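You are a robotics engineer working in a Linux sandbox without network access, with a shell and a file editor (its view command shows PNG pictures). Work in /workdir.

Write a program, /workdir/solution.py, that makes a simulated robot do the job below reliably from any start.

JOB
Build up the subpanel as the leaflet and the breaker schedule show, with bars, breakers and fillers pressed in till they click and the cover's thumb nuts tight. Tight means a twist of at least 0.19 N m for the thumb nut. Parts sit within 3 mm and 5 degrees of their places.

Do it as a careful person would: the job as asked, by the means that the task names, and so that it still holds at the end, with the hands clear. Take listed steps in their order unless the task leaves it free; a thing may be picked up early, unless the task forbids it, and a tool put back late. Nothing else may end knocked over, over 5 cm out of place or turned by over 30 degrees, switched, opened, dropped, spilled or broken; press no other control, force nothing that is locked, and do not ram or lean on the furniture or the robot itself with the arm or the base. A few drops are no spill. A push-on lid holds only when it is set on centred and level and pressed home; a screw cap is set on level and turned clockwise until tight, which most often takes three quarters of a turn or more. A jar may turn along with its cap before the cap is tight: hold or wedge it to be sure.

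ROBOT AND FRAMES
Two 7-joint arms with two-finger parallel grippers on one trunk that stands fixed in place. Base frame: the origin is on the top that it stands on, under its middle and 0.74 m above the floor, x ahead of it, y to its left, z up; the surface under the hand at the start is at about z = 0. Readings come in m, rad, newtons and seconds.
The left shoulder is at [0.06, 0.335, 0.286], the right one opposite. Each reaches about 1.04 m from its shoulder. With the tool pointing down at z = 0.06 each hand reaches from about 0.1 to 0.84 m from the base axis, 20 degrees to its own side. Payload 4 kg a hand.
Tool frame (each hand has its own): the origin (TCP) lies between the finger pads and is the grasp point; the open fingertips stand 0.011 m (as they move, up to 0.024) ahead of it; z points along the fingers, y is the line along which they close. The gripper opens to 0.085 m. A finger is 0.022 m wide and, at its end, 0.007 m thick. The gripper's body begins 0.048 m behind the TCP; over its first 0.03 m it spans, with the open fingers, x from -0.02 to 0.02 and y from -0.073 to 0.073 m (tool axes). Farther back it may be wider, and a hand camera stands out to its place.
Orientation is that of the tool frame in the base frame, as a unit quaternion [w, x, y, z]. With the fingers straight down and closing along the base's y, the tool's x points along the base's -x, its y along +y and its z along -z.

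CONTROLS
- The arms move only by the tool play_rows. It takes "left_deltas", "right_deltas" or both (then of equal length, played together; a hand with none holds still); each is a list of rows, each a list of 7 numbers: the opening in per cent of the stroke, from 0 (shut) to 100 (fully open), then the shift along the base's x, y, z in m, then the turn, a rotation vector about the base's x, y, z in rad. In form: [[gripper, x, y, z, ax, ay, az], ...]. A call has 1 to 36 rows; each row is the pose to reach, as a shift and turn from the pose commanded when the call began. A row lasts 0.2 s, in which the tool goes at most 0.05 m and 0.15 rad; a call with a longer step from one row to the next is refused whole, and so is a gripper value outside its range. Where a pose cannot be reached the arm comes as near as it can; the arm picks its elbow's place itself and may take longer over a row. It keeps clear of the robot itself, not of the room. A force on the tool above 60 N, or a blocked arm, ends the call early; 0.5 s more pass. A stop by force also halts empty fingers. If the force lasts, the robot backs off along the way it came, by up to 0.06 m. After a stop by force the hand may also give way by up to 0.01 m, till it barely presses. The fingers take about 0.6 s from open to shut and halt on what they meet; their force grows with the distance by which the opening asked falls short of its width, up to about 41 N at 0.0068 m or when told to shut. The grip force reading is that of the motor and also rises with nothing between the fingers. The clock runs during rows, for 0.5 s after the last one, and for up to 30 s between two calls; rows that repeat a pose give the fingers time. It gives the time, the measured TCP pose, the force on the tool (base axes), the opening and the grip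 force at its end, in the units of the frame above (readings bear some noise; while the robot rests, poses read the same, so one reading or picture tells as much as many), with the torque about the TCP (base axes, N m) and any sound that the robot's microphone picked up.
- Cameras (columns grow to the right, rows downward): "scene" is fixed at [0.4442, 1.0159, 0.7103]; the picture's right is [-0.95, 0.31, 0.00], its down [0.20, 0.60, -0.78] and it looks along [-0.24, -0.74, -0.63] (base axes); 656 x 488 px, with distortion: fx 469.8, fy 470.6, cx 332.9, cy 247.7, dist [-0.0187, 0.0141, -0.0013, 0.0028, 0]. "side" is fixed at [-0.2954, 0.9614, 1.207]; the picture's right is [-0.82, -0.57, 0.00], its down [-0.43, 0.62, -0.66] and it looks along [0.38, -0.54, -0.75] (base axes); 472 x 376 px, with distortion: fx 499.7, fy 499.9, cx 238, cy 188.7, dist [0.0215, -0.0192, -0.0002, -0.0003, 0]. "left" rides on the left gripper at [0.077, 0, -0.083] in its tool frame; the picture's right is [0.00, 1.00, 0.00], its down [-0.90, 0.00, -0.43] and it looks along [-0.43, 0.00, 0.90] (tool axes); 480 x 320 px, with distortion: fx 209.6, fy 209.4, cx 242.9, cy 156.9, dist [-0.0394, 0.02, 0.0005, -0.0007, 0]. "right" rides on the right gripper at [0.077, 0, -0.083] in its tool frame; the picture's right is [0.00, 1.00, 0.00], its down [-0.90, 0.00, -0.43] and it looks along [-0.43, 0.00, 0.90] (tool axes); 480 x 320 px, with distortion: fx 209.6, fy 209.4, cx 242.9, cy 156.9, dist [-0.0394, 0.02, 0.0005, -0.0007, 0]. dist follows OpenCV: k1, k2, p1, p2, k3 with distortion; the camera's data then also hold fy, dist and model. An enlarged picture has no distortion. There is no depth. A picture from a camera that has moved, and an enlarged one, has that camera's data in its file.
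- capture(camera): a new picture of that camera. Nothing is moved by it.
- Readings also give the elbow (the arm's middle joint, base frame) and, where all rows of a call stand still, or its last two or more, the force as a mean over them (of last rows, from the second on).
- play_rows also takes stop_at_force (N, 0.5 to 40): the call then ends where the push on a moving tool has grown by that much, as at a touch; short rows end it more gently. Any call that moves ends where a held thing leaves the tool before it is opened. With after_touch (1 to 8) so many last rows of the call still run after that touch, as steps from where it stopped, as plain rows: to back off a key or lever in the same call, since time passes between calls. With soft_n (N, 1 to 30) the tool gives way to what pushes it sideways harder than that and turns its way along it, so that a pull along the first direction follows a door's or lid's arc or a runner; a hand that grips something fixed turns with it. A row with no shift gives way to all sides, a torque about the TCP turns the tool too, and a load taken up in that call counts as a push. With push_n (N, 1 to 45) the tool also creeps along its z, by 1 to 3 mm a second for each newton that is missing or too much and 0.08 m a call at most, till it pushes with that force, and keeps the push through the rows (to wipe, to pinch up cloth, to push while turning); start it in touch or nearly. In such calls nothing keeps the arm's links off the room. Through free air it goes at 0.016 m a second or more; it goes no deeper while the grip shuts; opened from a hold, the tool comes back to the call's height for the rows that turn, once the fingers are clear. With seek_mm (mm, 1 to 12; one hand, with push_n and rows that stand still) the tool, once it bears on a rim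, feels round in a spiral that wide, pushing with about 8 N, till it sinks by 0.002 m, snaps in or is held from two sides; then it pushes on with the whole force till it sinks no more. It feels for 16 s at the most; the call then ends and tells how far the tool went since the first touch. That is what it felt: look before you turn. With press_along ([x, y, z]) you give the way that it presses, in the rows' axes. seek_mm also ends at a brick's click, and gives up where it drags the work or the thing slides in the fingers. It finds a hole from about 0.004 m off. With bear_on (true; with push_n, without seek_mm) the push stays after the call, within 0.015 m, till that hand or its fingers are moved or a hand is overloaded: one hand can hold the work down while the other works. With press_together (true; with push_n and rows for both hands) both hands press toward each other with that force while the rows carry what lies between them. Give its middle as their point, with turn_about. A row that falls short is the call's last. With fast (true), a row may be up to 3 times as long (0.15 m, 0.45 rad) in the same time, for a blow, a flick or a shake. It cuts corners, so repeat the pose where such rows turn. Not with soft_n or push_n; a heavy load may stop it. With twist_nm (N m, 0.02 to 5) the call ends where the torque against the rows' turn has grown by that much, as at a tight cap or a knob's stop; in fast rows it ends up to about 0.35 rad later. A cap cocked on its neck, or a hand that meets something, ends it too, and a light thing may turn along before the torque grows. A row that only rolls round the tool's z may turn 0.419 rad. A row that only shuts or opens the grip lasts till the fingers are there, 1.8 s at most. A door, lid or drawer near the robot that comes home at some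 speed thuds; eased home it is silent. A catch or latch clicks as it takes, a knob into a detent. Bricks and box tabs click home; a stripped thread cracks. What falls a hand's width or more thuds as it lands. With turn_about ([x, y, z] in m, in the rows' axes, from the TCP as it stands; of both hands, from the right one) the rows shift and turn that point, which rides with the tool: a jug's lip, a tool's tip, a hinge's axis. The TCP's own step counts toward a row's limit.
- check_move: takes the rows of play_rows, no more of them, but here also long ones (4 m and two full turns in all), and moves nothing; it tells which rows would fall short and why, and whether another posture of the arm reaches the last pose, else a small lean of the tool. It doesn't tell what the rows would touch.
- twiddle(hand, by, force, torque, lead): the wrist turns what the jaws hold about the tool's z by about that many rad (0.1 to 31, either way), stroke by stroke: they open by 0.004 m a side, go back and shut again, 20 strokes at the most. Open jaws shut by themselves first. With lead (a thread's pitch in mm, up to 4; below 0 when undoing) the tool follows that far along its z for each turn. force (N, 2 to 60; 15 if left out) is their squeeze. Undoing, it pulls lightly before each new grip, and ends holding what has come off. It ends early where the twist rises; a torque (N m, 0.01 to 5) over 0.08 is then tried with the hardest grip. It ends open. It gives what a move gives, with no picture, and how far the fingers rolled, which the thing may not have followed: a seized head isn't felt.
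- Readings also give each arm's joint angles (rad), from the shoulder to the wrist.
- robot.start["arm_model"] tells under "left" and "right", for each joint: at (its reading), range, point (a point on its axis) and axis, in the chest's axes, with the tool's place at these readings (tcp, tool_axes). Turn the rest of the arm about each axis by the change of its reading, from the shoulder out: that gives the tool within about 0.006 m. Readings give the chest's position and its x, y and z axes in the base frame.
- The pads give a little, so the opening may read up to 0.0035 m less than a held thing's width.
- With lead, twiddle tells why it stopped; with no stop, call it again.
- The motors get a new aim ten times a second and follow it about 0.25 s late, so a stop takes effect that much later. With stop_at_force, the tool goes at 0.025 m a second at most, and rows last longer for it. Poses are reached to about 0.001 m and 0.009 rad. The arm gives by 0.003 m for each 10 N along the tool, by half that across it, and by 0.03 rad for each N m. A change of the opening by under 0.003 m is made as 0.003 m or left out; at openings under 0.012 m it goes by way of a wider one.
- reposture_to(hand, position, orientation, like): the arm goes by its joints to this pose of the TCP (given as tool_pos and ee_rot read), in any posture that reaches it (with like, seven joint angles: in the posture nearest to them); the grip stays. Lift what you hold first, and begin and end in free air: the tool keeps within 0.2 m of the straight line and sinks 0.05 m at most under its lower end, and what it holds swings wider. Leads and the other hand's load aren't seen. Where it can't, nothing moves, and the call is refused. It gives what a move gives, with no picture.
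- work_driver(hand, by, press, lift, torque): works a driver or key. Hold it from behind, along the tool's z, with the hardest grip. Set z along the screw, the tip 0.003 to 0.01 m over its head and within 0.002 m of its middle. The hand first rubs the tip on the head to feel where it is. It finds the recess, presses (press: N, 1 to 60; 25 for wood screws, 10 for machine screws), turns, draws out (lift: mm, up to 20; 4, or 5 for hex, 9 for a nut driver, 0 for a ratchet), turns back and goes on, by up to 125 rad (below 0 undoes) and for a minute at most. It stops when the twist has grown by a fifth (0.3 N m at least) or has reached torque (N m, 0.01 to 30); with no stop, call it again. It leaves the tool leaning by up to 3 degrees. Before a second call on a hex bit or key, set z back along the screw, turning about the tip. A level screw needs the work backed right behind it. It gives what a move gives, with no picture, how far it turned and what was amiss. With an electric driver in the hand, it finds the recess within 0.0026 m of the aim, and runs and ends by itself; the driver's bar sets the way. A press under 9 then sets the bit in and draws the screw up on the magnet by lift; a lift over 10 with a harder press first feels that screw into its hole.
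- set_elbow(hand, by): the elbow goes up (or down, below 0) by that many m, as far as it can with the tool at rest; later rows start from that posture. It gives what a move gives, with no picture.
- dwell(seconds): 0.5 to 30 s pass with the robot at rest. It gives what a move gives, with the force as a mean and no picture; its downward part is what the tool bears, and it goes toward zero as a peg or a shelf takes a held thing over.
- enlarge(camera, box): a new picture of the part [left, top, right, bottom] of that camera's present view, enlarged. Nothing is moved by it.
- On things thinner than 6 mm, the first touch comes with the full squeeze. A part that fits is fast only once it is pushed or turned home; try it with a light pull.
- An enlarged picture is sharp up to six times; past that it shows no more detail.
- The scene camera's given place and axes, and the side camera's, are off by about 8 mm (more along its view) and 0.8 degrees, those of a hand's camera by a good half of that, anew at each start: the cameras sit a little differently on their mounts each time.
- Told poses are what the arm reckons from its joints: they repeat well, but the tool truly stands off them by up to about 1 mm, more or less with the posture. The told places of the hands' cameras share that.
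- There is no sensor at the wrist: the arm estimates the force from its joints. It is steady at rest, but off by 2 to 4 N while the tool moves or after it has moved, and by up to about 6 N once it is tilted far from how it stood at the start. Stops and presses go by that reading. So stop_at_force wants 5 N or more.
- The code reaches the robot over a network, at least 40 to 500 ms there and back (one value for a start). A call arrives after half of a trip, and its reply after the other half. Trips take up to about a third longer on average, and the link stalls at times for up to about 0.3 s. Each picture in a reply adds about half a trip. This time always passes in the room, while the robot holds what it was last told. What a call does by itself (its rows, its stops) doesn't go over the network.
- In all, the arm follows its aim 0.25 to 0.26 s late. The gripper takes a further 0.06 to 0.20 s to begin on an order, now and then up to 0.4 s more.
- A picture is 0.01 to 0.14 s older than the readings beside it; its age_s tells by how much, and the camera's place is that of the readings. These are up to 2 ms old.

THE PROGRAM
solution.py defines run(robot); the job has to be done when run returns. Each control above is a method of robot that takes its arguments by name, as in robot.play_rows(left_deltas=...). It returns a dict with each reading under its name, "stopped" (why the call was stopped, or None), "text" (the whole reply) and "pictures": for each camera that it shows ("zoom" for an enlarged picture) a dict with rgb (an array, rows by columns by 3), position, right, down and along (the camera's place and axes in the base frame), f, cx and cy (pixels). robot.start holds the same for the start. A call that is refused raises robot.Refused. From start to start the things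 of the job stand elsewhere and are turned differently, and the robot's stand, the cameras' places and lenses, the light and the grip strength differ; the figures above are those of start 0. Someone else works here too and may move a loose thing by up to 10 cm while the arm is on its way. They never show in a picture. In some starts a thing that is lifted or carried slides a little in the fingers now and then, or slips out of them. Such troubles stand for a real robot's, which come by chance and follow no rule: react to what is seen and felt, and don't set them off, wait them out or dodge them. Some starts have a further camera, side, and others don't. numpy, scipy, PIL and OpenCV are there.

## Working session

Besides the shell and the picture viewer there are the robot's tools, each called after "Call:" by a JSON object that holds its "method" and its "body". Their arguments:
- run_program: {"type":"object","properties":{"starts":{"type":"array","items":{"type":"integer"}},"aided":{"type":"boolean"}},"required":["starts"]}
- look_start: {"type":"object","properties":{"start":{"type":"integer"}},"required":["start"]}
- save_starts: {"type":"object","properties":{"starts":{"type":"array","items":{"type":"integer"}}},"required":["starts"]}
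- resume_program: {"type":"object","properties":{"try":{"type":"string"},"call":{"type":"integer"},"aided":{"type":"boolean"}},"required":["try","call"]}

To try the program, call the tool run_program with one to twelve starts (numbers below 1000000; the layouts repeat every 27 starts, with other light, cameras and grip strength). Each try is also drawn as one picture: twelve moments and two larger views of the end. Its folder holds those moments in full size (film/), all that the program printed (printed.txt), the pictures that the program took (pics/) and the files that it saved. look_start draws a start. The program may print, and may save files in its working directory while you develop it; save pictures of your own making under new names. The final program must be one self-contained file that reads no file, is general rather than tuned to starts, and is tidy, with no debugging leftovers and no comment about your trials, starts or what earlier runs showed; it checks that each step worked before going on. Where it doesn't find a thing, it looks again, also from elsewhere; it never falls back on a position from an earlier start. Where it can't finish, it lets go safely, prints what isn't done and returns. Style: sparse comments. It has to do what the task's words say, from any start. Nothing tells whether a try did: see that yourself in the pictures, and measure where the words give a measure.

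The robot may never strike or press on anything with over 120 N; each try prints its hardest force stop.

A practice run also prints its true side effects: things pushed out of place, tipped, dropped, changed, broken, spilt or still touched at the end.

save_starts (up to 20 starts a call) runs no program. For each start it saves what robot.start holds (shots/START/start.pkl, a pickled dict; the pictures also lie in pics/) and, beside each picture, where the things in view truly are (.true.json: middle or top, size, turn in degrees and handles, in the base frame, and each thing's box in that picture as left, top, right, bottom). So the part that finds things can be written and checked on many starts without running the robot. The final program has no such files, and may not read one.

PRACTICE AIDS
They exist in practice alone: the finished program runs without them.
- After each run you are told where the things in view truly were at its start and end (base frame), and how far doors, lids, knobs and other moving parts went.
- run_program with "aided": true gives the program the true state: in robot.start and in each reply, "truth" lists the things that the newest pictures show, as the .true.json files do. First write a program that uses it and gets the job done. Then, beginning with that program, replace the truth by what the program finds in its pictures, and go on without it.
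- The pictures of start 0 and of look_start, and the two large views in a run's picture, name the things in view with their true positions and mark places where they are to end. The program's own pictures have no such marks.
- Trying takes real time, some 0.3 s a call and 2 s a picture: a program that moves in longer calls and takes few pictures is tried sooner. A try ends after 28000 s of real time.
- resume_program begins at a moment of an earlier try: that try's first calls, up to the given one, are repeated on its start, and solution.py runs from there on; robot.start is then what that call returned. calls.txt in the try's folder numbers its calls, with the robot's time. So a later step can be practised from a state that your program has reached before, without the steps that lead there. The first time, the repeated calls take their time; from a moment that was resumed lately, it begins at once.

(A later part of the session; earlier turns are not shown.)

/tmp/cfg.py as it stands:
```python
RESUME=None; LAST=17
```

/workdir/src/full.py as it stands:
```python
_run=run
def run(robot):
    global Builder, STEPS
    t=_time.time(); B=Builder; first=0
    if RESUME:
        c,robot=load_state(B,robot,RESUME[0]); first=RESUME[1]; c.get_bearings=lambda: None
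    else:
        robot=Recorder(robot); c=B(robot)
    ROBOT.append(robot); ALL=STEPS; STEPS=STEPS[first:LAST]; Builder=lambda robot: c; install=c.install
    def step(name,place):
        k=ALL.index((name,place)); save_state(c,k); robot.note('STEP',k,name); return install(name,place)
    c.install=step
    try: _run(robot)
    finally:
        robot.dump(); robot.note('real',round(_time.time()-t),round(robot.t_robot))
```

View /workdir/v/a.png

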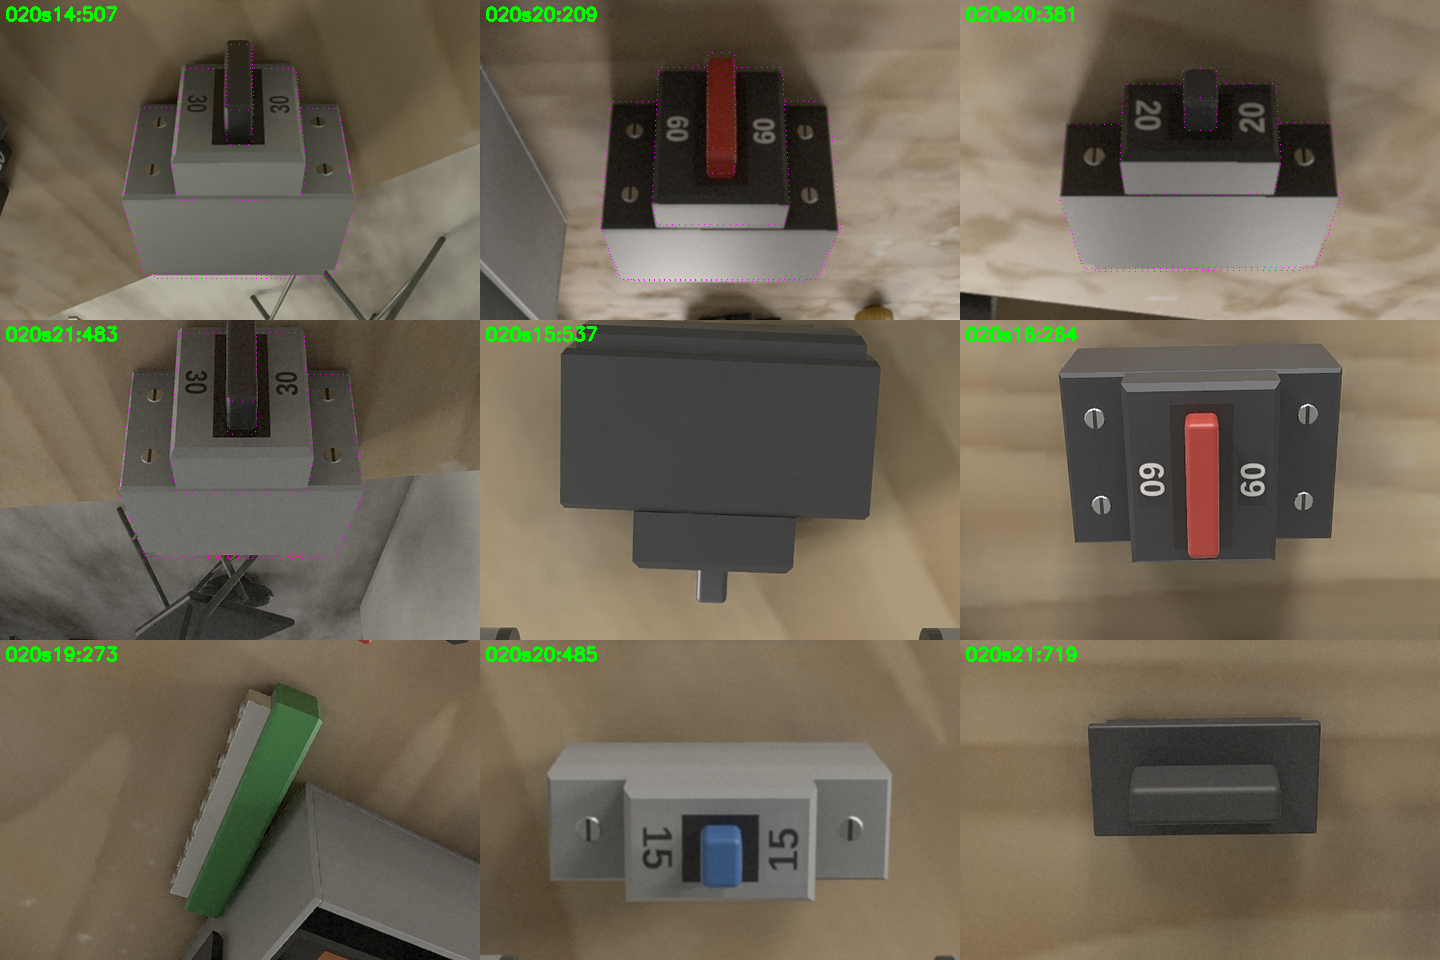

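```bash
cd /workdir && wc -l parts/* && cat mk.sh dev.sh && cat parts/00_head* parts/10_shapes* parts/15_view*
```

```text
   85 parts/00_head.py
  181 parts/10_shapes.py
  215 parts/15_view.py
  192 parts/16_find.py
  184 parts/20_arm.py
   44 parts/25_calib.py
   70 parts/30_table.py
  247 parts/40_plan.py
   15 parts/45_steps.py
  148 parts/50_hands.py
  126 parts/60_work.py
  190 parts/70_build.py
 1697 total
#!/bin/bash
cd /workdir; for f in parts/*.py; do cat $f; echo; echo; done > solution.py; for f in "$@"; do cat $f >> solution.py; done; python3 -m py_compile solution.py; date
#!/bin/bash
echo "RESUME=${1:-None}; LAST=${2:-17}" > /tmp/cfg.py; /workdir/mk.sh src/dev_head.py /tmp/cfg.py src/full.py
"""Builds up the subpanel: entries and bars, both breaker rows, cover, fillers and thumb nuts.

The hand cameras map the table and fit shape models to what they see. A part that cannot go
straight to its place is first stood upright or moved, the bars by way of the other hand.
Poses are 4 x 4 matrices in metres; the shapes are written in millimetres.
"""
import copy
import itertools
from collections import Counter, namedtuple
from functools import cached_property, lru_cache

import cv2
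import numpy as np
from scipy.ndimage import maximum_filter1d
from scipy.optimize import least_squares
from scipy.spatial import ConvexHull
from scipy.spatial.transform import Rotation

MM = 0.001
DEG = np.pi / 180
X, Y, Z = np.eye(3)


class Trouble(Exception):
    """A step did not come out as expected; place tells where to look again."""

    def __init__(self, what, place=None):
        super().__init__(what)
        self.place = place


# ---------------------------------------------------------------- poses

def turn(vector):
    return cv2.Rodrigues(np.asarray(vector, float))[0]


def turn_of(R):
    return Rotation.from_matrix(R).as_rotvec()


def pose(R=np.eye(3), p=(0, 0, 0)):
    T = np.eye(4)
    T[:3, :3], T[:3, 3] = R, p
    return T


def inverse(T):
    return pose(T[:3, :3].T, -T[:3, :3].T @ T[:3, 3])


def apply(T, points):
    return points @ T[:3, :3].T + T[:3, 3]


def shifted(T, by):
    return pose(T[:3, :3], T[:3, 3] + by)


def nudged(T, step, centre):
    """T after a shift step[:3] and a turn step[3:] about centre."""
    R = turn(step[3:])
    return pose(R @ T[:3, :3], centre + R @ (T[:3, 3] - centre) + step[:3])


def step_between(A, B):
    return np.r_[B[:3, 3] - A[:3, 3], turn_of(B[:3, :3] @ A[:3, :3].T)]


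def unit(v):
    return v / np.linalg.norm(v, axis=-1, keepdims=True)


def wrap(angle):
    return (angle + np.pi) % (2 * np.pi) - np.pi


def heading(angle):
    return np.array([np.cos(angle), np.sin(angle), 0])


def frame(y, z):
    return np.stack([np.cross(y, z), y, z], 1)


# ---------------------------------------------------------------- shapes

def loft(levels, x=0, y=0, sides=4):
    """Corners of a convex solid with a (z, half x, half y) outline at each level."""
    angles = (np.arange(sides) + 0.5) * 2 * np.pi / sides
    ring = np.c_[np.cos(angles), np.sin(angles)] * (np.sqrt(2) if sides == 4 else 1)
    return np.vstack([np.c_[ring * (a, b) + (x, y), np.full(sides, z)] for z, a, b in levels])


def block(xs, ys, zs):
    return np.array(list(itertools.product(xs, ys, zs)), float)


def drum(radius, z0, z1, x=0, y=0, sides=24):
    return loft([(z0, radius, radius), (z1, radius, radius)], x, y, sides)


class Shape:
    """A union of convex solids, with points along its edges."""

    def __init__(self, solids, spacing=2.0):
        self.solids = [solid * MM for solid in solids]
        self.corners = np.vstack(self.solids)
        self.centre = (self.corners.min(0) + self.corners.max(0)) / 2
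        self.radius = np.linalg.norm(self.corners - self.centre, axis=1).max()
        planes, samples = [], []
        for solid in self.solids:
            hull = ConvexHull(solid)
            planes.append(np.unique(hull.equations.round(6), axis=0))
            for i, neighbours in enumerate(hull.neighbors):
                for k, j in enumerate(neighbours):
                    n1, n2 = hull.equations[[i, j], :3]
                    if i < j and n1 @ n2 < 0.9999:
                        a, b = solid[np.delete(hull.simplices[i], k)]
                        count = max(1, int(np.linalg.norm(b - a) / (spacing * MM)))
                        samples += [(a + (b - a) * (m + 0.5) / count, unit(b - a), n1, n2)
                                    for m in range(count)]
        self.planes = np.vstack(planes)
        self.first = np.cumsum([0] + [len(p) for p in planes[:-1]])
        samples = np.array(samples)
        point, _, n1, n2 = samples.transpose(1, 0, 2)
        left, right, out = (self.contains(point + 0.15 * MM * v + 0.002 * MM * (n1 + n2))
                            for v in (n1 - n2, n2 - n1, n1 + n2))
        seam = ((left ^ right) & ~out) | (left & right)
        self.points, self.tangents, self.n1, self.n2 = samples[~seam].transpose(1, 0, 2)
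        self.sharp = (self.n1 * self.n2).sum(1) < 0.5

    def joined(self, other, T):
        """This shape with another one fixed to it at T."""
        both, R = copy.copy(self), T[:3, :3]
        normals = other.planes[:, :3] @ R.T
        both.planes = np.vstack([self.planes, np.c_[normals, other.planes[:, 3] - normals @ T[:3, 3]]])
        both.first = np.r_[self.first, other.first + len(self.planes)]
        both.solids = self.solids + [apply(T, solid) for solid in other.solids]
        both.points = np.vstack([self.points, apply(T, other.points)])
        both.sharp = np.r_[self.sharp, other.sharp]
        for name in ('tangents', 'n1', 'n2'):
            setattr(both, name, np.vstack([getattr(self, name), getattr(other, name) @ R.T]))
        return both

    def depths(self, points):
        return points @ self.planes[:, :3].T + self.planes[:, 3]

    def contains(self, points, margin=0.0):
        return (np.maximum.reduceat(self.depths(points), self.first, 1) < margin).any(1)

    def hides(self, points, eye, margin=-0.05 * MM):
        """Which points are hidden from eye by this shape, grown by margin."""
        if len(points) == 0:
            return np.zeros(0, bool)
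        depth = self.depths(points) - margin
        rate = (eye - points) @ self.planes[:, :3].T
        rate[rate == 0] = 1e-12
        meet = -depth / rate
        enter = np.maximum.reduceat(np.where(rate < 0, meet, 0), self.first, 1)
        leave = np.minimum.reduceat(np.where(rate > 0, meet, 1), self.first, 1)
        return (np.maximum(enter, 0) < np.minimum(leave, 1)).any(1)

    def visible_edges(self, eye):
        """Indices of the edge points seen from eye, and which of them lie on an outline."""
        sight = eye - self.points
        front1, front2 = (sight * self.n1).sum(1) > 0, (sight * self.n2).sum(1) > 0
        seen = np.flatnonzero((front1 ^ front2) | (front1 & front2 & self.sharp))
        seen = seen[~self.hides(self.points[seen], eye)]
        return seen, (front1 ^ front2)[seen]


PITCH, ROW, STUD, HOLDER, NOTCH, RIM = 25.4, 39, 121, 97.9, 50, 61
STRIPS = [((slot - 2.5) * PITCH, y) for y in (-ROW, ROW) for slot in range(6)]


def breaker_solids(poles):
    wide = (poles - 1) * PITCH / 2
    half = 12.4 + wide
    feet = [loft([(0, 9.3, 32.7), (1.8, 11.1, 34.5), (6.01, 11.1, 34.5)], x)
            for x in sorted({-wide, wide})]
    body = loft([(6, half, 38), (43.8, half, 38), (45, half - 1.2, 36.8)])
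    nose = loft([(44.99, half, 20), (58, half, 20), (60, half - 2, 18)])
    toggle = block((-4.5 - wide, 4.5 + wide), (-3.9, 3.9), (59.99, 70.7))
    return feet + [body, nose, toggle]


def entry_solids():
    cheeks = [np.vstack([block((-18, 18), (4.1 * s, 6.6 * s), [0]),
                         block((-19, 19), (2.05 * s, 6.6 * s), (4, 33.7))]) for s in (-1, 1)]
    return cheeks + [block((-15, 15), (-2.06, 2.06), (6, 33.7))]


def cover_solids():
    plate = [block((77.1 * s, 132.5 * s), (-105, 105), (0, 3)) for s in (-1, 1)]
    plate += [block((-77.11, 77.11), ys, (0, 3)) for ys in ((-105, -60), (-18, 18), (60, 105))]
    holes = [drum(3.8, 2.99, 3.2, STUD * s, sides=12) for s in (-1, 1)]
    knob = loft([(2.99, 12, 12), (29, 12, 12), (31, 10, 10)], sides=24)
    return plate + holes + [block((-58, 58), (-99.8, -66.1), (2.99, 3.2)), knob]


def box_solids():
    solids = [block((-132.4, 132.4), (-104.9, 104.9), (0, 3)),
              block((-132.4, 132.4), (-104.9, -102), (2.99, RIM)),
              block((-132.4, 132.4), (102, 104.9), (2.99, 33)),
              block((-34.5, 34.5), (102, 104.9), (32.99, RIM)),
              block((-79.5, 79.5), (-80, 80), (2.99, 14.9)),
              block((-74.61, 74.61), (-4.1, 4.1), (14.89, 20))]
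    for s in (-1, 1):
        solids += [block((129.5 * s, 132.4 * s), (-102.01, 102.01), (2.99, RIM)),
                   block((65.5 * s, 132.4 * s), (102, 104.9), (32.99, RIM)),
                   block((114 * s, 129.51 * s), (-8, 8), (49, RIM)),
                   block((-79.5, 79.5), (73.9 * s, 80 * s), (14.89, 20)),
                   block((74.6 * s, 79.5 * s), (-73.91, 73.91), (14.89, 20)),
                   block((88.5 * s, 107.3 * s), (-52.4, 52.4), (2.99, 9)),
                   drum(3, RIM - 0.01, 75, STUD * s, sides=12)]
    return solids + [block((x - 4, x + 4), (y - 16, y + 16), (14.89, 15.2)) for x, y in STRIPS]


BOX = Shape(box_solids(), 4)
SHAPES = {
    'single': Shape(breaker_solids(1)),
    'double': Shape(breaker_solids(2)),
    'bar': Shape([loft([(0, 5.5, 48.5), (1.5, 7, 50), (16, 7, 50)]),
                  block((-4, 4), (-46, 46), (15.99, 24))]),
    'entry': Shape(entry_solids(), 1),
    'filler': Shape([loft([(0, 10, 18.3), (2, 12, 20.3), (6.51, 12, 20.3)]),
                     block((-12.3, 12.3), (-23.8, 23.8), (6.5, 8.3)),
                     block((-3.9, 3.9), (-14.8, 14.8), (8.29, 22.7))], 1),
    'nut': Shape([drum(8, 0, 5.01), drum(12.7, 5, 15, sides=48), drum(3.2, 14.99, 15.2)], 1),
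    'cover': Shape(cover_solids(), 3),
}


def tip_reach(opening):
    """How far the fingertips stand ahead of the TCP."""
    return np.sqrt(0.05715 ** 2 - (opening / 2 - 0.0057) ** 2) - 0.0329


def finger_solids(opening_mm):
    inner, tip = opening_mm / 2, tip_reach(opening_mm * MM) / MM
    crank_y, crank_z = np.interp(opening_mm, (0, 85), (56, 63)), np.interp(opening_mm, (0, 85), (-62, -86))
    solids = []
    for s in (-1, 1):
        knuckle = block((-13.5, 13.5), s * (inner + np.array([19, 31])), (tip - 56, tip - 44.5))
        crank = block((-17, 17), (s * (crank_y - 6), s * (crank_y + 7)), (crank_z - 7, crank_z + 5))
        root = block((-13.5, 13.5), (s * inner, s * (inner + 14)), (tip - 50, tip - 37.5))
        solids += [block((-11, 11), (s * inner, s * (inner + 7)), (tip - 37.5, tip)),
                   block((-7.5, 7.5), (s * (inner + 7), s * (inner + 13)), (tip - 40, tip - 6.5)),
                   np.vstack([root, knuckle]), np.vstack([knuckle, crank]),
                   np.vstack([root, block((-19.5, 19.5), (s * 6, s * 20), (-82, -72))])]
    return solids


@lru_cache(None)
def finger_shape(opening_mm):
    return Shape(finger_solids(opening_mm), 50)


@lru_cache(None)
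def hand_shape(opening_mm):
    palm = np.vstack([block((-12, 12), (-22, 22), [-48]), block((-20, 20), (-42, 42), (-80, -100))])
    camera = np.vstack([block([66], (-15, 15), [-96]), block((86, 97), (-15, 15), [-88]),
                        block((38, 97), (-15, 15), [-122])])
    return Shape([palm, camera, drum(39, -310, -100, sides=10), block((-53, -28), (-20, 20), (-118, -83)),
                  block((30, 80), (-46, 46), (-166, -140))] + finger_solids(opening_mm), 6)
# ---------------------------------------------------------------- pictures

def ramp(value, low, high):
    return np.clip((value - low) / (high - low), 0, 1)


def disc(radius):
    return cv2.getStructuringElement(cv2.MORPH_ELLIPSE, (2 * radius + 1,) * 2)


def sample(image, uv):
    uv = uv.astype(np.float32)
    if uv.size == 0:
        return np.zeros(uv.shape[:-1] + image.shape[2:])
    values = cv2.remap(image, uv.reshape(len(uv), -1, 2), None, cv2.INTER_LINEAR, None, cv2.BORDER_REPLICATE)
    return values.reshape(uv.shape[:-1] + image.shape[2:])


class View:
    """An enlarged picture of a hand camera. Warmth, the log of red over blue, tells wood from parts."""

    def __init__(self, picture, arm):
        self.arm, self.tool, self.opening = arm, arm.tool, arm.opening
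        u, _, v = np.linalg.svd(np.stack([picture[axis] for axis in ('right', 'down', 'along')], 1))
        self.told = pose(u @ v, picture['position'])
        self.focal, self.middle = picture['f'], np.array([picture['cx'], picture['cy']])
        rgb = picture['rgb'].astype(np.float32)
        self.size = np.array(rgb.shape[1::-1])
        red, green, blue = np.log(cv2.GaussianBlur(rgb, (0, 0), 1) + 3).transpose(2, 0, 1)
        self.brightness, self.warmth, self.greenness = (red + green + blue) / 3, red - blue, green - (red + blue) / 2
        tint = np.log((rgb[..., :1] + 10) / (rgb[..., 2:] + 10))
        self.edge_image = cv2.GaussianBlur(np.dstack([16 * np.sqrt(rgb + 4), 60 * tint]), (0, 0), 0.8)

    @property
    def camera(self):
        return self.told @ self.arm.camera_error

    @cached_property
    def foreground(self):
        warmth, greenness = self.warmth - self.arm.wood[1], self.greenness - self.arm.wood[2]
        dark = ramp(self.arm.wood[0] - self.brightness, 0.3, 0.8)
        mask = np.maximum.reduce([ramp(0.1 * dark - warmth, 0.14, 0.26), ramp(warmth, 0.28, 0.42),
                                  ramp(np.abs(greenness), 0.08, 0.14)]).astype(np.float32)
        return cv2.morphologyEx(mask, cv2.MORPH_CLOSE, np.ones((3, 3)))

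    @cached_property
    def slopes(self):
        """How well an edge across each of eight directions is borne out near each pixel."""
        du, dv = (cv2.Sobel(self.edge_image, -1, *order) / 8 for order in ((1, 0), (0, 1)))
        return np.array([cv2.GaussianBlur(ramp(np.linalg.norm(du * np.cos(a) + dv * np.sin(a), axis=2), 2, 14),
                                          (0, 0), 1.5) for a in np.arange(8, dtype=np.float32) * np.pi / 8])

    def project(self, points):
        local = apply(inverse(self.camera), points)
        return self.middle + self.focal * local[..., :2] / np.maximum(local[..., 2:], 0.005)

    def shows(self, points, border=3):
        uv = self.project(points)
        return ((uv > border) & (uv < self.size - border - 1)).all(-1)

    def on_plane(self, image, grid, height, outside):
        """The image as it lies on the level plane at that height."""
        lens = np.array([[self.focal, 0, self.middle[0]], [0, self.focal, self.middle[1]], [0, 0, 1]])
        cells = np.array([[0, CELL, grid.low[0]], [CELL, 0, grid.low[1]], [0, 0, height], [0, 0, 1]])
        matrix = lens @ inverse(self.camera)[:3] @ cells
        return cv2.warpPerspective(image, matrix, grid.shape[::-1], None, cv2.INTER_LINEAR | cv2.WARP_INVERSE_MAP,
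                                   cv2.BORDER_CONSTANT, outside)

    def silhouette(self, things, grow):
        mask = np.zeros(self.size[::-1], np.uint8)
        for shape, T in things:
            if self.shows(apply(T, shape.corners), -20).any():
                for solid in shape.solids:
                    outline = cv2.convexHull(np.round(self.project(apply(T, solid))).astype(np.int32))
                    cv2.fillConvexPoly(mask, outline, 1)
        return cv2.dilate(mask, disc(grow)) > 0

    def open_edges(self, shape, T, blockers=()):
        """Indices of the shape's edge points in plain sight, and which of them lie on an outline."""
        eye = self.camera[:3, 3]
        seen, outline = shape.visible_edges(apply(inverse(T), eye))
        keep = self.shows(apply(T, shape.points[seen]))
        for other, place in [(finger_shape(round(self.opening / MM)), self.tool), *blockers]:
            local = inverse(place)
            points = apply(local @ T, shape.points[seen[keep]])
            keep[keep] = ~other.hides(points, apply(local, eye), 0.7 * MM)
        return seen[keep], outline[keep]

    def normals(self, points, tangents):
        uv = self.project(points)
        along = unit(self.project(points + 0.1 * MM * tangents) - uv + 1e-9)
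        return uv, along[:, ::-1] * (1, -1)

    def nearest_edges(self, uv, normals, radius):
        """How far along each normal the picture's best edge lies, and how strong it is."""
        steps = np.arange(-radius - 1, radius + 1.01, 0.5)
        line, across = uv[:, None] + steps[:, None] * normals[:, None], normals[:, None, ::-1] * (1, -1)
        profile = np.mean([sample(self.edge_image, line + k * across) for k in (-1.5, 0, 1.5)], 0)
        slope = np.linalg.norm(profile[:, 2:] - profile[:, :-2], axis=2)
        before, here, after, steps = slope[:, :-2], slope[:, 1:-1], slope[:, 2:], steps[2:-2]
        merit = np.where((here >= before) & (here > after), here * np.exp(-(steps / radius) ** 2), 0)
        best = np.arange(len(uv)), merit.argmax(1)
        curve = np.minimum(before[best] - 2 * here[best] + after[best], -1e-6)
        offsets = steps[best[1]] + np.clip(0.25 * (before[best] - after[best]) / curve, -0.5, 0.5)
        return offsets, np.where(merit[best] > 0, here[best], 0)


Fit = namedtuple('Fit', 'pose support information')


def fit(shape, T, views, spread, search, axes=np.eye(3), blockers=(), lead=0):
    """Moves the shape from T onto the pictures' edges.

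    spread tells how far T may be off along and about the axes, search how far away edges are looked for.
    """
    basis = np.kron(np.eye(2), axes)
    prior = basis @ np.diag(np.asarray(spread, float) ** -2) @ basis.T
    first, support, information = T @ pose(p=shape.centre), 0.0, prior
    T = shifted(T, lead)
    for k, share in enumerate((1, 0.7, 0.45, 0.25, 0.12, 0.05, 0.05)):
        if k in (0, 3):
            seen = [(view, *view.open_edges(shape, T, blockers)) for view in views]
            seen = [entry for entry in seen if len(entry[1]) > 5]
        if not seen:
            break
        centre, terms = apply(T, shape.centre), []
        for view, indices, outline in seen:
            points = apply(T, shape.points[indices])
            uv, normals = view.normals(points, shape.tangents[indices] @ T[:3, :3].T)
            local = apply(inverse(view.camera), points)
            pixel = local[:, 2].mean() / view.focal
            radius, blur = max(2, round(share * search / pixel)), max(0.8, 0.25 * MM / pixel)
            offsets, strength = view.nearest_edges(uv, normals, radius)
            rate = np.c_[normals, -(normals * local[:, :2]).sum(1) / local[:, 2]] * view.focal / local[:, 2:]
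            rate = rate @ view.camera[:3, :3].T
            weight = ramp(strength, 2.5, 10) * np.where(outline, 1, 0.6) * min(1, 40 / len(uv)) / blur ** 2
            terms.append(np.c_[rate, np.cross(points - centre, rate), offsets, weight, strength,
                               np.tile([max(0.3 * radius, 0.75 * blur), blur], (len(uv), 1))])
        terms = np.vstack(terms)
        rates, (offsets, weight, strength, scale, blur) = terms[:, :6], terms[:, 6:].T
        drift, step = step_between(first, T @ pose(p=shape.centre)), np.zeros(6)
        for _ in range(5):
            weighted = rates.T * weight / (1 + ((offsets - rates @ step) / scale) ** 2)
            information = weighted @ rates + prior
            step = np.linalg.solve(information, weighted @ offsets - prior @ drift)
        T = nudged(T, step, centre)
        support = float(np.mean((np.abs(offsets - rates @ step) < blur) * ramp(strength, 2, 5)))
    return Fit(T, support, information)


def search_fit(shape, T, view, spread, reach, axes=np.eye(3), blockers=()):
    """A fit for when T may be off by up to reach: it is begun from the best shifts in the picture."""
    indices, _ = view.open_edges(shape, T, blockers)
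    uv, normals = view.normals(apply(T, shape.points[indices]), shape.tangents[indices] @ T[:3, :3].T)
    directions = np.round(np.arctan2(normals[:, 1], normals[:, 0]) * 8 / np.pi).astype(int) % 8
    pixel = apply(inverse(view.camera), apply(T, shape.centre))[2] / view.focal
    steps = np.linspace(-reach, reach, 25) / pixel
    shifts = np.stack(np.meshgrid(steps, steps), -1)
    u, v = np.moveaxis(np.clip(np.round(uv + shifts[:, :, None]).astype(int), 0, view.size - 1), -1, 0)
    scores = view.slopes[directions, v, u].sum(2)
    peaks = scores == cv2.dilate(scores, np.ones((3, 3)))
    moves = shifts[peaks][np.argsort(-scores[peaks])[:3]] * pixel @ view.camera[:3, :2].T
    return max((fit(shape, T, [view], spread, 0.003, axes, blockers, move) for move in moves),
               key=lambda found: found.support)


def refit(shape, T, view, near, far, reach, axes=np.eye(3), blockers=()):
    """A fit with the spread near, unless one with the spread far is clearly better."""
    close = fit(shape, T, [view], near, 0.002, axes, blockers)
    if close.support > 0.85:
        return close
    wide = search_fit(shape, T, view, far, reach, axes, blockers)
    return wide if wide.support > close.support + 0.1 else close


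def outline_match(shape, T, views, blockers=()):
    """Near 1 where the shape's outline parts foreground from wood. Low down, a part may mirror the wood."""
    terms = []
    for view in views:
        indices, outline = view.open_edges(shape, T, blockers)
        indices, eye = indices[outline], view.camera[:3, 3]
        points = apply(T, shape.points[indices])
        out = unit(np.cross(shape.tangents[indices] @ T[:3, :3].T, points - eye))
        out *= np.sign((out * ((shape.n1 + shape.n2)[indices] @ T[:3, :3].T)).sum(1))[:, None]
        within, beyond = points - 2 * MM * out, points + 2.5 * MM * out
        tests = [(beyond, shape, T)] + [(p, *blocker) for p in (within, beyond) for blocker in blockers]
        free = ~np.any([other.hides(apply(inverse(place), eye + 1.5 * (p - eye)), apply(inverse(place), eye))
                        for p, other, place in tests], 0)
        inside, outside = (sample(view.foreground, view.project(p[free])) for p in (within, beyond))
        terms.append(np.maximum(inside, 0.6 * ramp(points[free, 2], 0.006, 0.002)) - outside)
    terms = np.concatenate(terms + [[]])
    return terms.sum() / (len(terms) + 5)


def tone(views, shape, T, ranges):
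    """Brightness, warmth and greenness against the wood's, of the faces of a block of the shape (mm)."""
    low, high = np.array(ranges, float).T * MM
    spots = np.array(list(itertools.product((0.3, 0.4, 0.6, 0.7), repeat=3)))
    values, weights = [], []
    for view, axis, side in itertools.product(views, range(3), (0, 1)):
        points = low + (high - low) * np.unique(np.where(np.arange(3) == axis, side, spots), axis=0)
        normal, eye = np.eye(3)[axis] * (2 * side - 1), apply(inverse(T), view.camera[:3, 3])
        points = points[~shape.hides(points + 0.5 * MM * normal, eye) & view.shows(apply(T, points))]
        facing, uv = unit(eye - low) @ normal, view.project(apply(T, points))
        if facing > 0.3 and len(points):
            values.append(np.median([sample(image, uv) for image in (view.brightness, view.warmth, view.greenness)], 1)
                          - view.arm.wood)
            weights.append(len(points) * facing ** 2 * (1.3 + T[2, :3] @ normal) ** 2)
    return np.average(values, 0, weights) if values else np.full(3, np.nan)


def wood_tone(views):
    pixels = np.vstack([np.dstack([view.brightness, view.warmth, view.greenness])[::4, ::4].reshape(-1, 3)
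                        for view in views])
    return np.median(pixels[pixels[:, 1] > np.percentile(pixels[:, 1], 8) + 0.3], 0)
```

```bash
cd /workdir && cat parts/60_work.py
```

```text
# ---------------------------------------------------------------- handling parts

Load = namedtuple('Load', 'part pose width origin')
GRIPPED = (0.0006, 0.0006, 0.0006, 0.002, 0.005, 0.002)
SLID = (0.004, 0.0006, 0.004, 0.002, 0.06, 0.002)
BACK = pose(p=-0.08 * Z)


class Handler(Cell):
    """Picking parts up, setting them down and passing them on."""

    def reach(self, arm, T, height=HOVER):
        """Goes to that height over T, in a posture from which the arm can come down to it."""
        if not (self.travel(arm, shifted(T, height * Z)) and arm.can_follow([T])):
            self.barred.append((arm, T))
            raise Trouble(f'a pose is out of the {arm.name} arm\'s reach')

    def feel(self, arm, path, pace=0.005):
        """Follows the path slowly; tells whether it got to the end without a touch."""
        return not self.move(arm, path, pace, stop_at_force=10)['stopped']

    def rise(self, arm, by=HOVER):
        self.move(arm, [shifted(arm.tool, by * Z)], 0.025)

    def sight(self, arm, part):
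        view = arm.close_up(part.shape, part.pose, 0.015)
        seen = confirm(part.kind, part.pose, [view], self.table.things([part]), part.name)
        if seen.score < max(LIKELY, SURE - 0.2 * part.doubts):
            part.doubts += 1
            if seen.score < LIKELY:
                self.table.parts.remove(part)
                self.table.phantoms += [part] * (part.score < SURE)
            raise Trouble(f'the {part.name} is not seen where it was', part.centre)
        part.pose = seen.pose
        return seen

    def close(self, arm, part, grasp, origin):
        """Shuts the fingers, which centres the part between them; tells whether they hold it."""
        off = inverse(part.pose @ grasp.skew @ grasp.tool) @ arm.tool
        held = inverse(grasp.tool @ pose(turn(turn_of(off[:3, :3]) * Y), off[:3, 3] * (1, 0, 1)))
        opening = arm.grip
        arm.set_grip(0)
        if -0.0045 < arm.opening - grasp.width < 0.002:
            arm.load = Load(part, held, grasp.width, origin)
        else:
            arm.set_grip(opening)
        return arm.load is not None

    def let_go(self, arm):
        load, arm.load = arm.load, None
        arm.set_grip(load.width + RELEASE)

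    def pick(self, arm, part, grasp):
        arm.grip = min(STROKE, grasp.width + grasp.play)
        self.reach(arm, part.pose @ grasp.skew @ grasp.tool)
        self.sight(arm, part)
        tool = part.pose @ grasp.skew @ grasp.tool
        self.move(arm, [shifted(tool, HOVER * Z), shifted(tool, 0.07 * Z)], 0.02)
        if not (self.feel(arm, [tool]) and self.close(arm, part, grasp, part.pose)):
            self.barred.append((arm, tool))
            self.table.parts.remove(part)
            self.rise(arm)
            raise Trouble(f'the fingers missed the {part.name}', part.centre)
        self.table.parts.remove(part)
        self.rise(arm)

    def look_at_load(self, arm):
        """Finds how the part sits in the fingers now."""
        load = arm.load
        T = arm.tool @ load.pose
        view = arm.close_up(load.part.shape, T, 0.012)
        found = refit(load.part.shape, T, view, GRIPPED, SLID, 0.008, arm.tool[:3, :3])
        arm.load = load._replace(pose=inverse(arm.tool) @ found.pose)
        return found

    def set_down(self, arm, goal):
        part = arm.load.part
        self.reach(arm, goal @ inverse(arm.load.pose))
        self.look_at_load(arm)
        tool = goal @ inverse(arm.load.pose)
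        self.move(arm, [shifted(tool, HOVER * Z), shifted(tool, 0.07 * Z)], 0.02)
        if self.feel(arm, [shifted(tool, 0.003 * Z)]):
            self.feel(arm, [shifted(tool, -0.5 * MM * Z)], 0.002)
        if arm.tool[2, 3] > tool[2, 3] + 0.006:
            TABLE.paint(self.table.clutter, [apply(goal, part.shape.corners)], 0.04)
            arm.load = arm.load._replace(origin=None)
            self.rise(arm)
            raise Trouble(f'something is in the way of the {part.name}', goal[:3, 3])
        self.let_go(arm)
        part.pose, part.doubts = goal, 0
        self.table.parts.append(part)
        self.rise(arm)

    def hand_over(self, giver, meeting, grasp):
        taker, part = self.other(giver), giver.load.part
        self.reach(giver, meeting @ inverse(giver.load.pose), 0)
        self.look_at_load(giver)
        part.pose = giver.tool @ giver.load.pose
        taker.grip = grasp.width + 0.016
        if not self.travel(taker, part.pose @ grasp.tool @ BACK, alone=False):
            raise Trouble('the hands cannot meet')
        view = taker.close_up(part.shape, part.pose, 0.012)
        blockers = [(finger_shape(round(giver.opening / MM)), giver.tool)]
        part.pose = search_fit(part.shape, part.pose, view, (0.002,) * 3 + (0.01,) * 3, 0.008, blockers=blockers).pose
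        tool = part.pose @ grasp.tool
        self.move(taker, [tool @ BACK, tool @ pose(p=-0.025 * Z)], 0.02)
        taken = self.feel(taker, [tool]) and self.close(taker, part, grasp, None)
        if taken:
            self.let_go(giver)
        empty = giver if taken else taker
        self.move(empty, [empty.tool @ BACK], 0.02)
        self.park(empty)
        if not taken:
            raise Trouble(f'the other hand missed the {part.name}')

    def put_down(self, arm):
        """Frees the hand: the part goes back to where it lay, or else to a free place."""
        part, held, width, goal = arm.load
        if goal is None:
            landings = Planner(self, part).landings(arm, Grasp(inverse(held), width), side_up(part.kind, -held[2, :3]),
                                                    arm.tool[:3, 3])
            goal = next(landings, (0, None))[1]
        if goal is None:
            raise Trouble(f'there is no room to put the {part.name} down')
        arm.load = arm.load._replace(origin=None)
        self.set_down(arm, goal)
```

```bash
cd /workdir && cat parts/70_build.py
```

```text
# ---------------------------------------------------------------- building up

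BOX_SEEN = (0.002, 0.002, 0.001, 0.002, 0.002, 0.005)
BOX_LOST = (0.01, 0.01, 0.002, 0.002, 0.002, 0.05)
TIGHT, THREAD = 0.36, 1.0
# How far above its seat a part that has found its way in may come to rest.
REST_GAPS = {'single': 0.0035, 'double': 0.0035, 'bar': 0.003, 'filler': 0.003, 'entry': 0.003, 'cover': 0.0018,
             'nut': 0.0085}


class Builder(Handler):
    """Seating the parts, step by step."""

    def look_at_box(self, arm):
        blockers = [(arm.load.part.shape, arm.tool @ arm.load.pose)] if arm.load else []
        view = arm.picture((40, 0, 440, 267))
        found = refit(self.table.built, arm.box, view, BOX_SEEN, BOX_LOST, 0.012, blockers=blockers)
        arm.box = found.pose
        return found

    def clicked(self, arm):
        return 'snap' in arm.heard or 'click' in arm.heard

    def press(self, arm, force, **options):
        self.move(arm, [arm.tool], rest=8, push_n=force, press_along=[0, 0, -1], **options)

    def press_home(self, arm):
        """Presses until the click is heard."""
        for force in (35, 45):
            if not self.clicked(arm):
                self.press(arm, force)
        return self.clicked(arm)

    def lower(self, arm, goal, seek):
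        """Lines the held part up over its seat and lowers it; tells whether it went in."""
        kind = arm.load.part.kind
        height = max(HOVER - goal[2, 3], 0.045)
        self.reach(arm, arm.box @ goal @ inverse(arm.load.pose), height)
        self.look_at_load(arm)
        if kind != 'cover':
            self.look_at_box(arm)
        tool = self.target = arm.box @ goal @ inverse(arm.load.pose)
        aside = arm.box[:3, 0] * MM * (1 if kind in BREAKERS else np.sign(goal[0, 3]) * (kind == 'filler'))
        self.move(arm, [shifted(tool, height * Z + aside)], 0.02, rest=1)
        arm.heard = ''
        if self.feel(arm, [shifted(tool, 0.009 * Z + aside), shifted(tool, 0.007 * Z)]):
            self.feel(arm, [tool], 0.002)
        if seek and arm.tool[2, 3] - tool[2, 3] > REST_GAPS[kind]:
            self.press(arm, 10, seek_mm=4)
        return arm.tool[2, 3] - tool[2, 3] < REST_GAPS[kind]

    def tamp(self, part, seat):
        """Presses on the middle of a part in its seat, with the fingers shut."""
        for _, (arm, grasp, goal) in ranked(Planner(self, part, seat).ways_in(PRESSES[part.kind]))[:2]:
            goal = inverse(self.table.box) @ goal
            arm.grip = 0
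            self.reach(arm, arm.box @ goal @ grasp.tool, 0.06)
            self.look_at_box(arm)
            tool = arm.box @ goal @ grasp.tool
            self.move(arm, [shifted(tool, 0.06 * Z), shifted(tool, 0.03 * Z)], 0.02)
            arm.heard = ''
            self.feel(arm, [tool])
            home = self.press_home(arm)
            self.rise(arm, 0.06)
            if home:
                return True
        return False

    def screw_on(self, arm):
        """Turns the nut that stands on its stud; tells whether it ran down and came tight."""
        arm.load, turned = None, 0
        for _ in range(6):
            reply = arm.call('twiddle', hand=arm.name, by=30, lead=THREAD, torque=TIGHT)
            arm.grip, turned = arm.opening, turned + reply['fingers rolled']
            if 'twist' in str(reply['stopped']):
                return turned > 20
        return False

    def seat(self, arm, goal):
        """Puts the held part into its seat and makes it fast; goal is that pose in the box."""
        part = arm.load.part
        for attempt in range(3):
            if self.lower(arm, goal, seek=attempt > 0):
                if part.kind == 'entry':
                    self.press(arm, 15)
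                if part.kind in ('entry', 'cover', 'nut') or self.press_home(arm) or part.kind in PRESSES:
                    break
            if not self.feel(arm, [shifted(arm.tool, 0.03 * Z)]):
                break
        else:
            raise Trouble(f'the {part.name} does not go into its seat')
        if part.kind == 'nut':
            fast = self.screw_on(arm)
        else:
            fast = part.kind not in PRESSES or self.clicked(arm)
            self.let_go(arm)
        self.rise(arm)
        if not fast and part.kind in PRESSES:
            fast = self.tamp(part, goal)
        self.inspect(arm, part, goal)
        self.table.built = self.table.built.joined(part.shape, goal)
        self.needed[part.name] -= 1
        return fast

    def inspect(self, arm, part, goal):
        T = arm.box @ goal
        view = arm.close_up(part.shape, T, 0.02)
        return refit(part.shape, T, view, (0.001,) * 3 + (0.01,) * 3, (0.005,) * 3 + (0.1,) * 3, 0.008,
                     blockers=[(self.table.built, arm.box)])

    def choose(self, name, seat):
        """The part to move next with its planner, what to do and how; a neighbour in the way goes first."""
        parts = sorted((part for part in self.table.parts if part.name == name),
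                       key=lambda part: np.linalg.norm(part.centre - self.table.box[:3, 3]) - (part.pose[2, 2] > 0.97))
        for part in parts:
            planner = Planner(self, part, seat)
            way = planner.next_move(part.pose)
            if way:
                return part, planner, *way
        for part, count in itertools.product(parts, range(1, 6)):
            jam = part.centre if Planner(self, part, seat).seatings else apply(self.table.box, seat[:3, 3])
            others = sorted((other for other in self.table.parts if other is not part and other.kind != 'cover'),
                            key=lambda other: np.linalg.norm(other.centre - jam))[:count]
            if len(others) == count and Planner(self, part, seat, others).next_move(part.pose):
                for other in others[::-1]:
                    planner = Planner(self, other)
                    way = planner.set_aside(other.pose, lambda T: np.linalg.norm(T[:3, 3] - jam) > 0.18)
                    if way:
                        return other, planner, *way
        raise Trouble(f'there is no way to take the {name}' if parts else f'no {name} is seen',
                      parts[0].centre if parts else None)

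    def bring(self, name, seat):
        """Moves a part of that name until it is in the seat; tells whether it is fast there."""
        for _ in range(9):
            part, planner, action, move = self.choose(name, seat)
            if action == 'seat' and part.kind == 'cover':
                self.reach(move.arm, move.goal @ move.grasp.tool, 0.045)
                self.look_at_box(move.arm)
            self.pick(move.arm, part, move.grasp)
            if action == 'pass':
                _, meeting, grasp = planner.meeting(move.arm, move.grasp)
                self.hand_over(move.arm, meeting, grasp)
                action, move = planner.after_pass(self.other(move.arm), grasp)
            if action == 'seat':
                return self.seat(move.arm, inverse(self.table.box) @ move.goal)
            self.set_down(move.arm, move.goal)
        raise Trouble(f'the {name} does not get nearer to its seat')

    def free_hands(self):
        for arm, _ in itertools.product(self.arms, range(3)):
            try:
                if arm.load:
                    self.put_down(arm)
            except Trouble as trouble:
                print('Trouble:', trouble)

    def install(self, name, place):
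        """One step of the leaflet, tried again after each trouble unless the same one keeps coming."""
        seat, troubles, look_at = pose(p=np.array(place) * MM), Counter(), None
        while troubles.total() < 14 and max(troubles.values(), default=0) < 5:
            try:
                if look_at is not None:
                    self.look_around(look_at)
                if self.missing()[name]:
                    self.take_stock(self.survey(troubles.total() * 25 * DEG))
                return self.bring(name, seat)
            except Trouble as trouble:
                print(f'Trouble with the {name}:', trouble)
                troubles[str(trouble)] += 1
                look_at = trouble.place
                self.free_hands()
        return False


def run(robot):
    builder, open_steps = Builder(robot), list(STEPS)
    try:
        builder.get_bearings()
        while open_steps and builder.install(*open_steps[0]):
            open_steps.pop(0)
    except (Trouble, robot.Refused) as trouble:
        print('Trouble:', trouble)
    try:
        builder.free_hands()
        for arm in builder.arms:
            builder.park(arm)
    except (Trouble, robot.Refused) as trouble:
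        print('Trouble:', trouble)
    print('Not done: ' + ', '.join(name for name, _ in open_steps) if open_steps else 'The subpanel is built up.')
```

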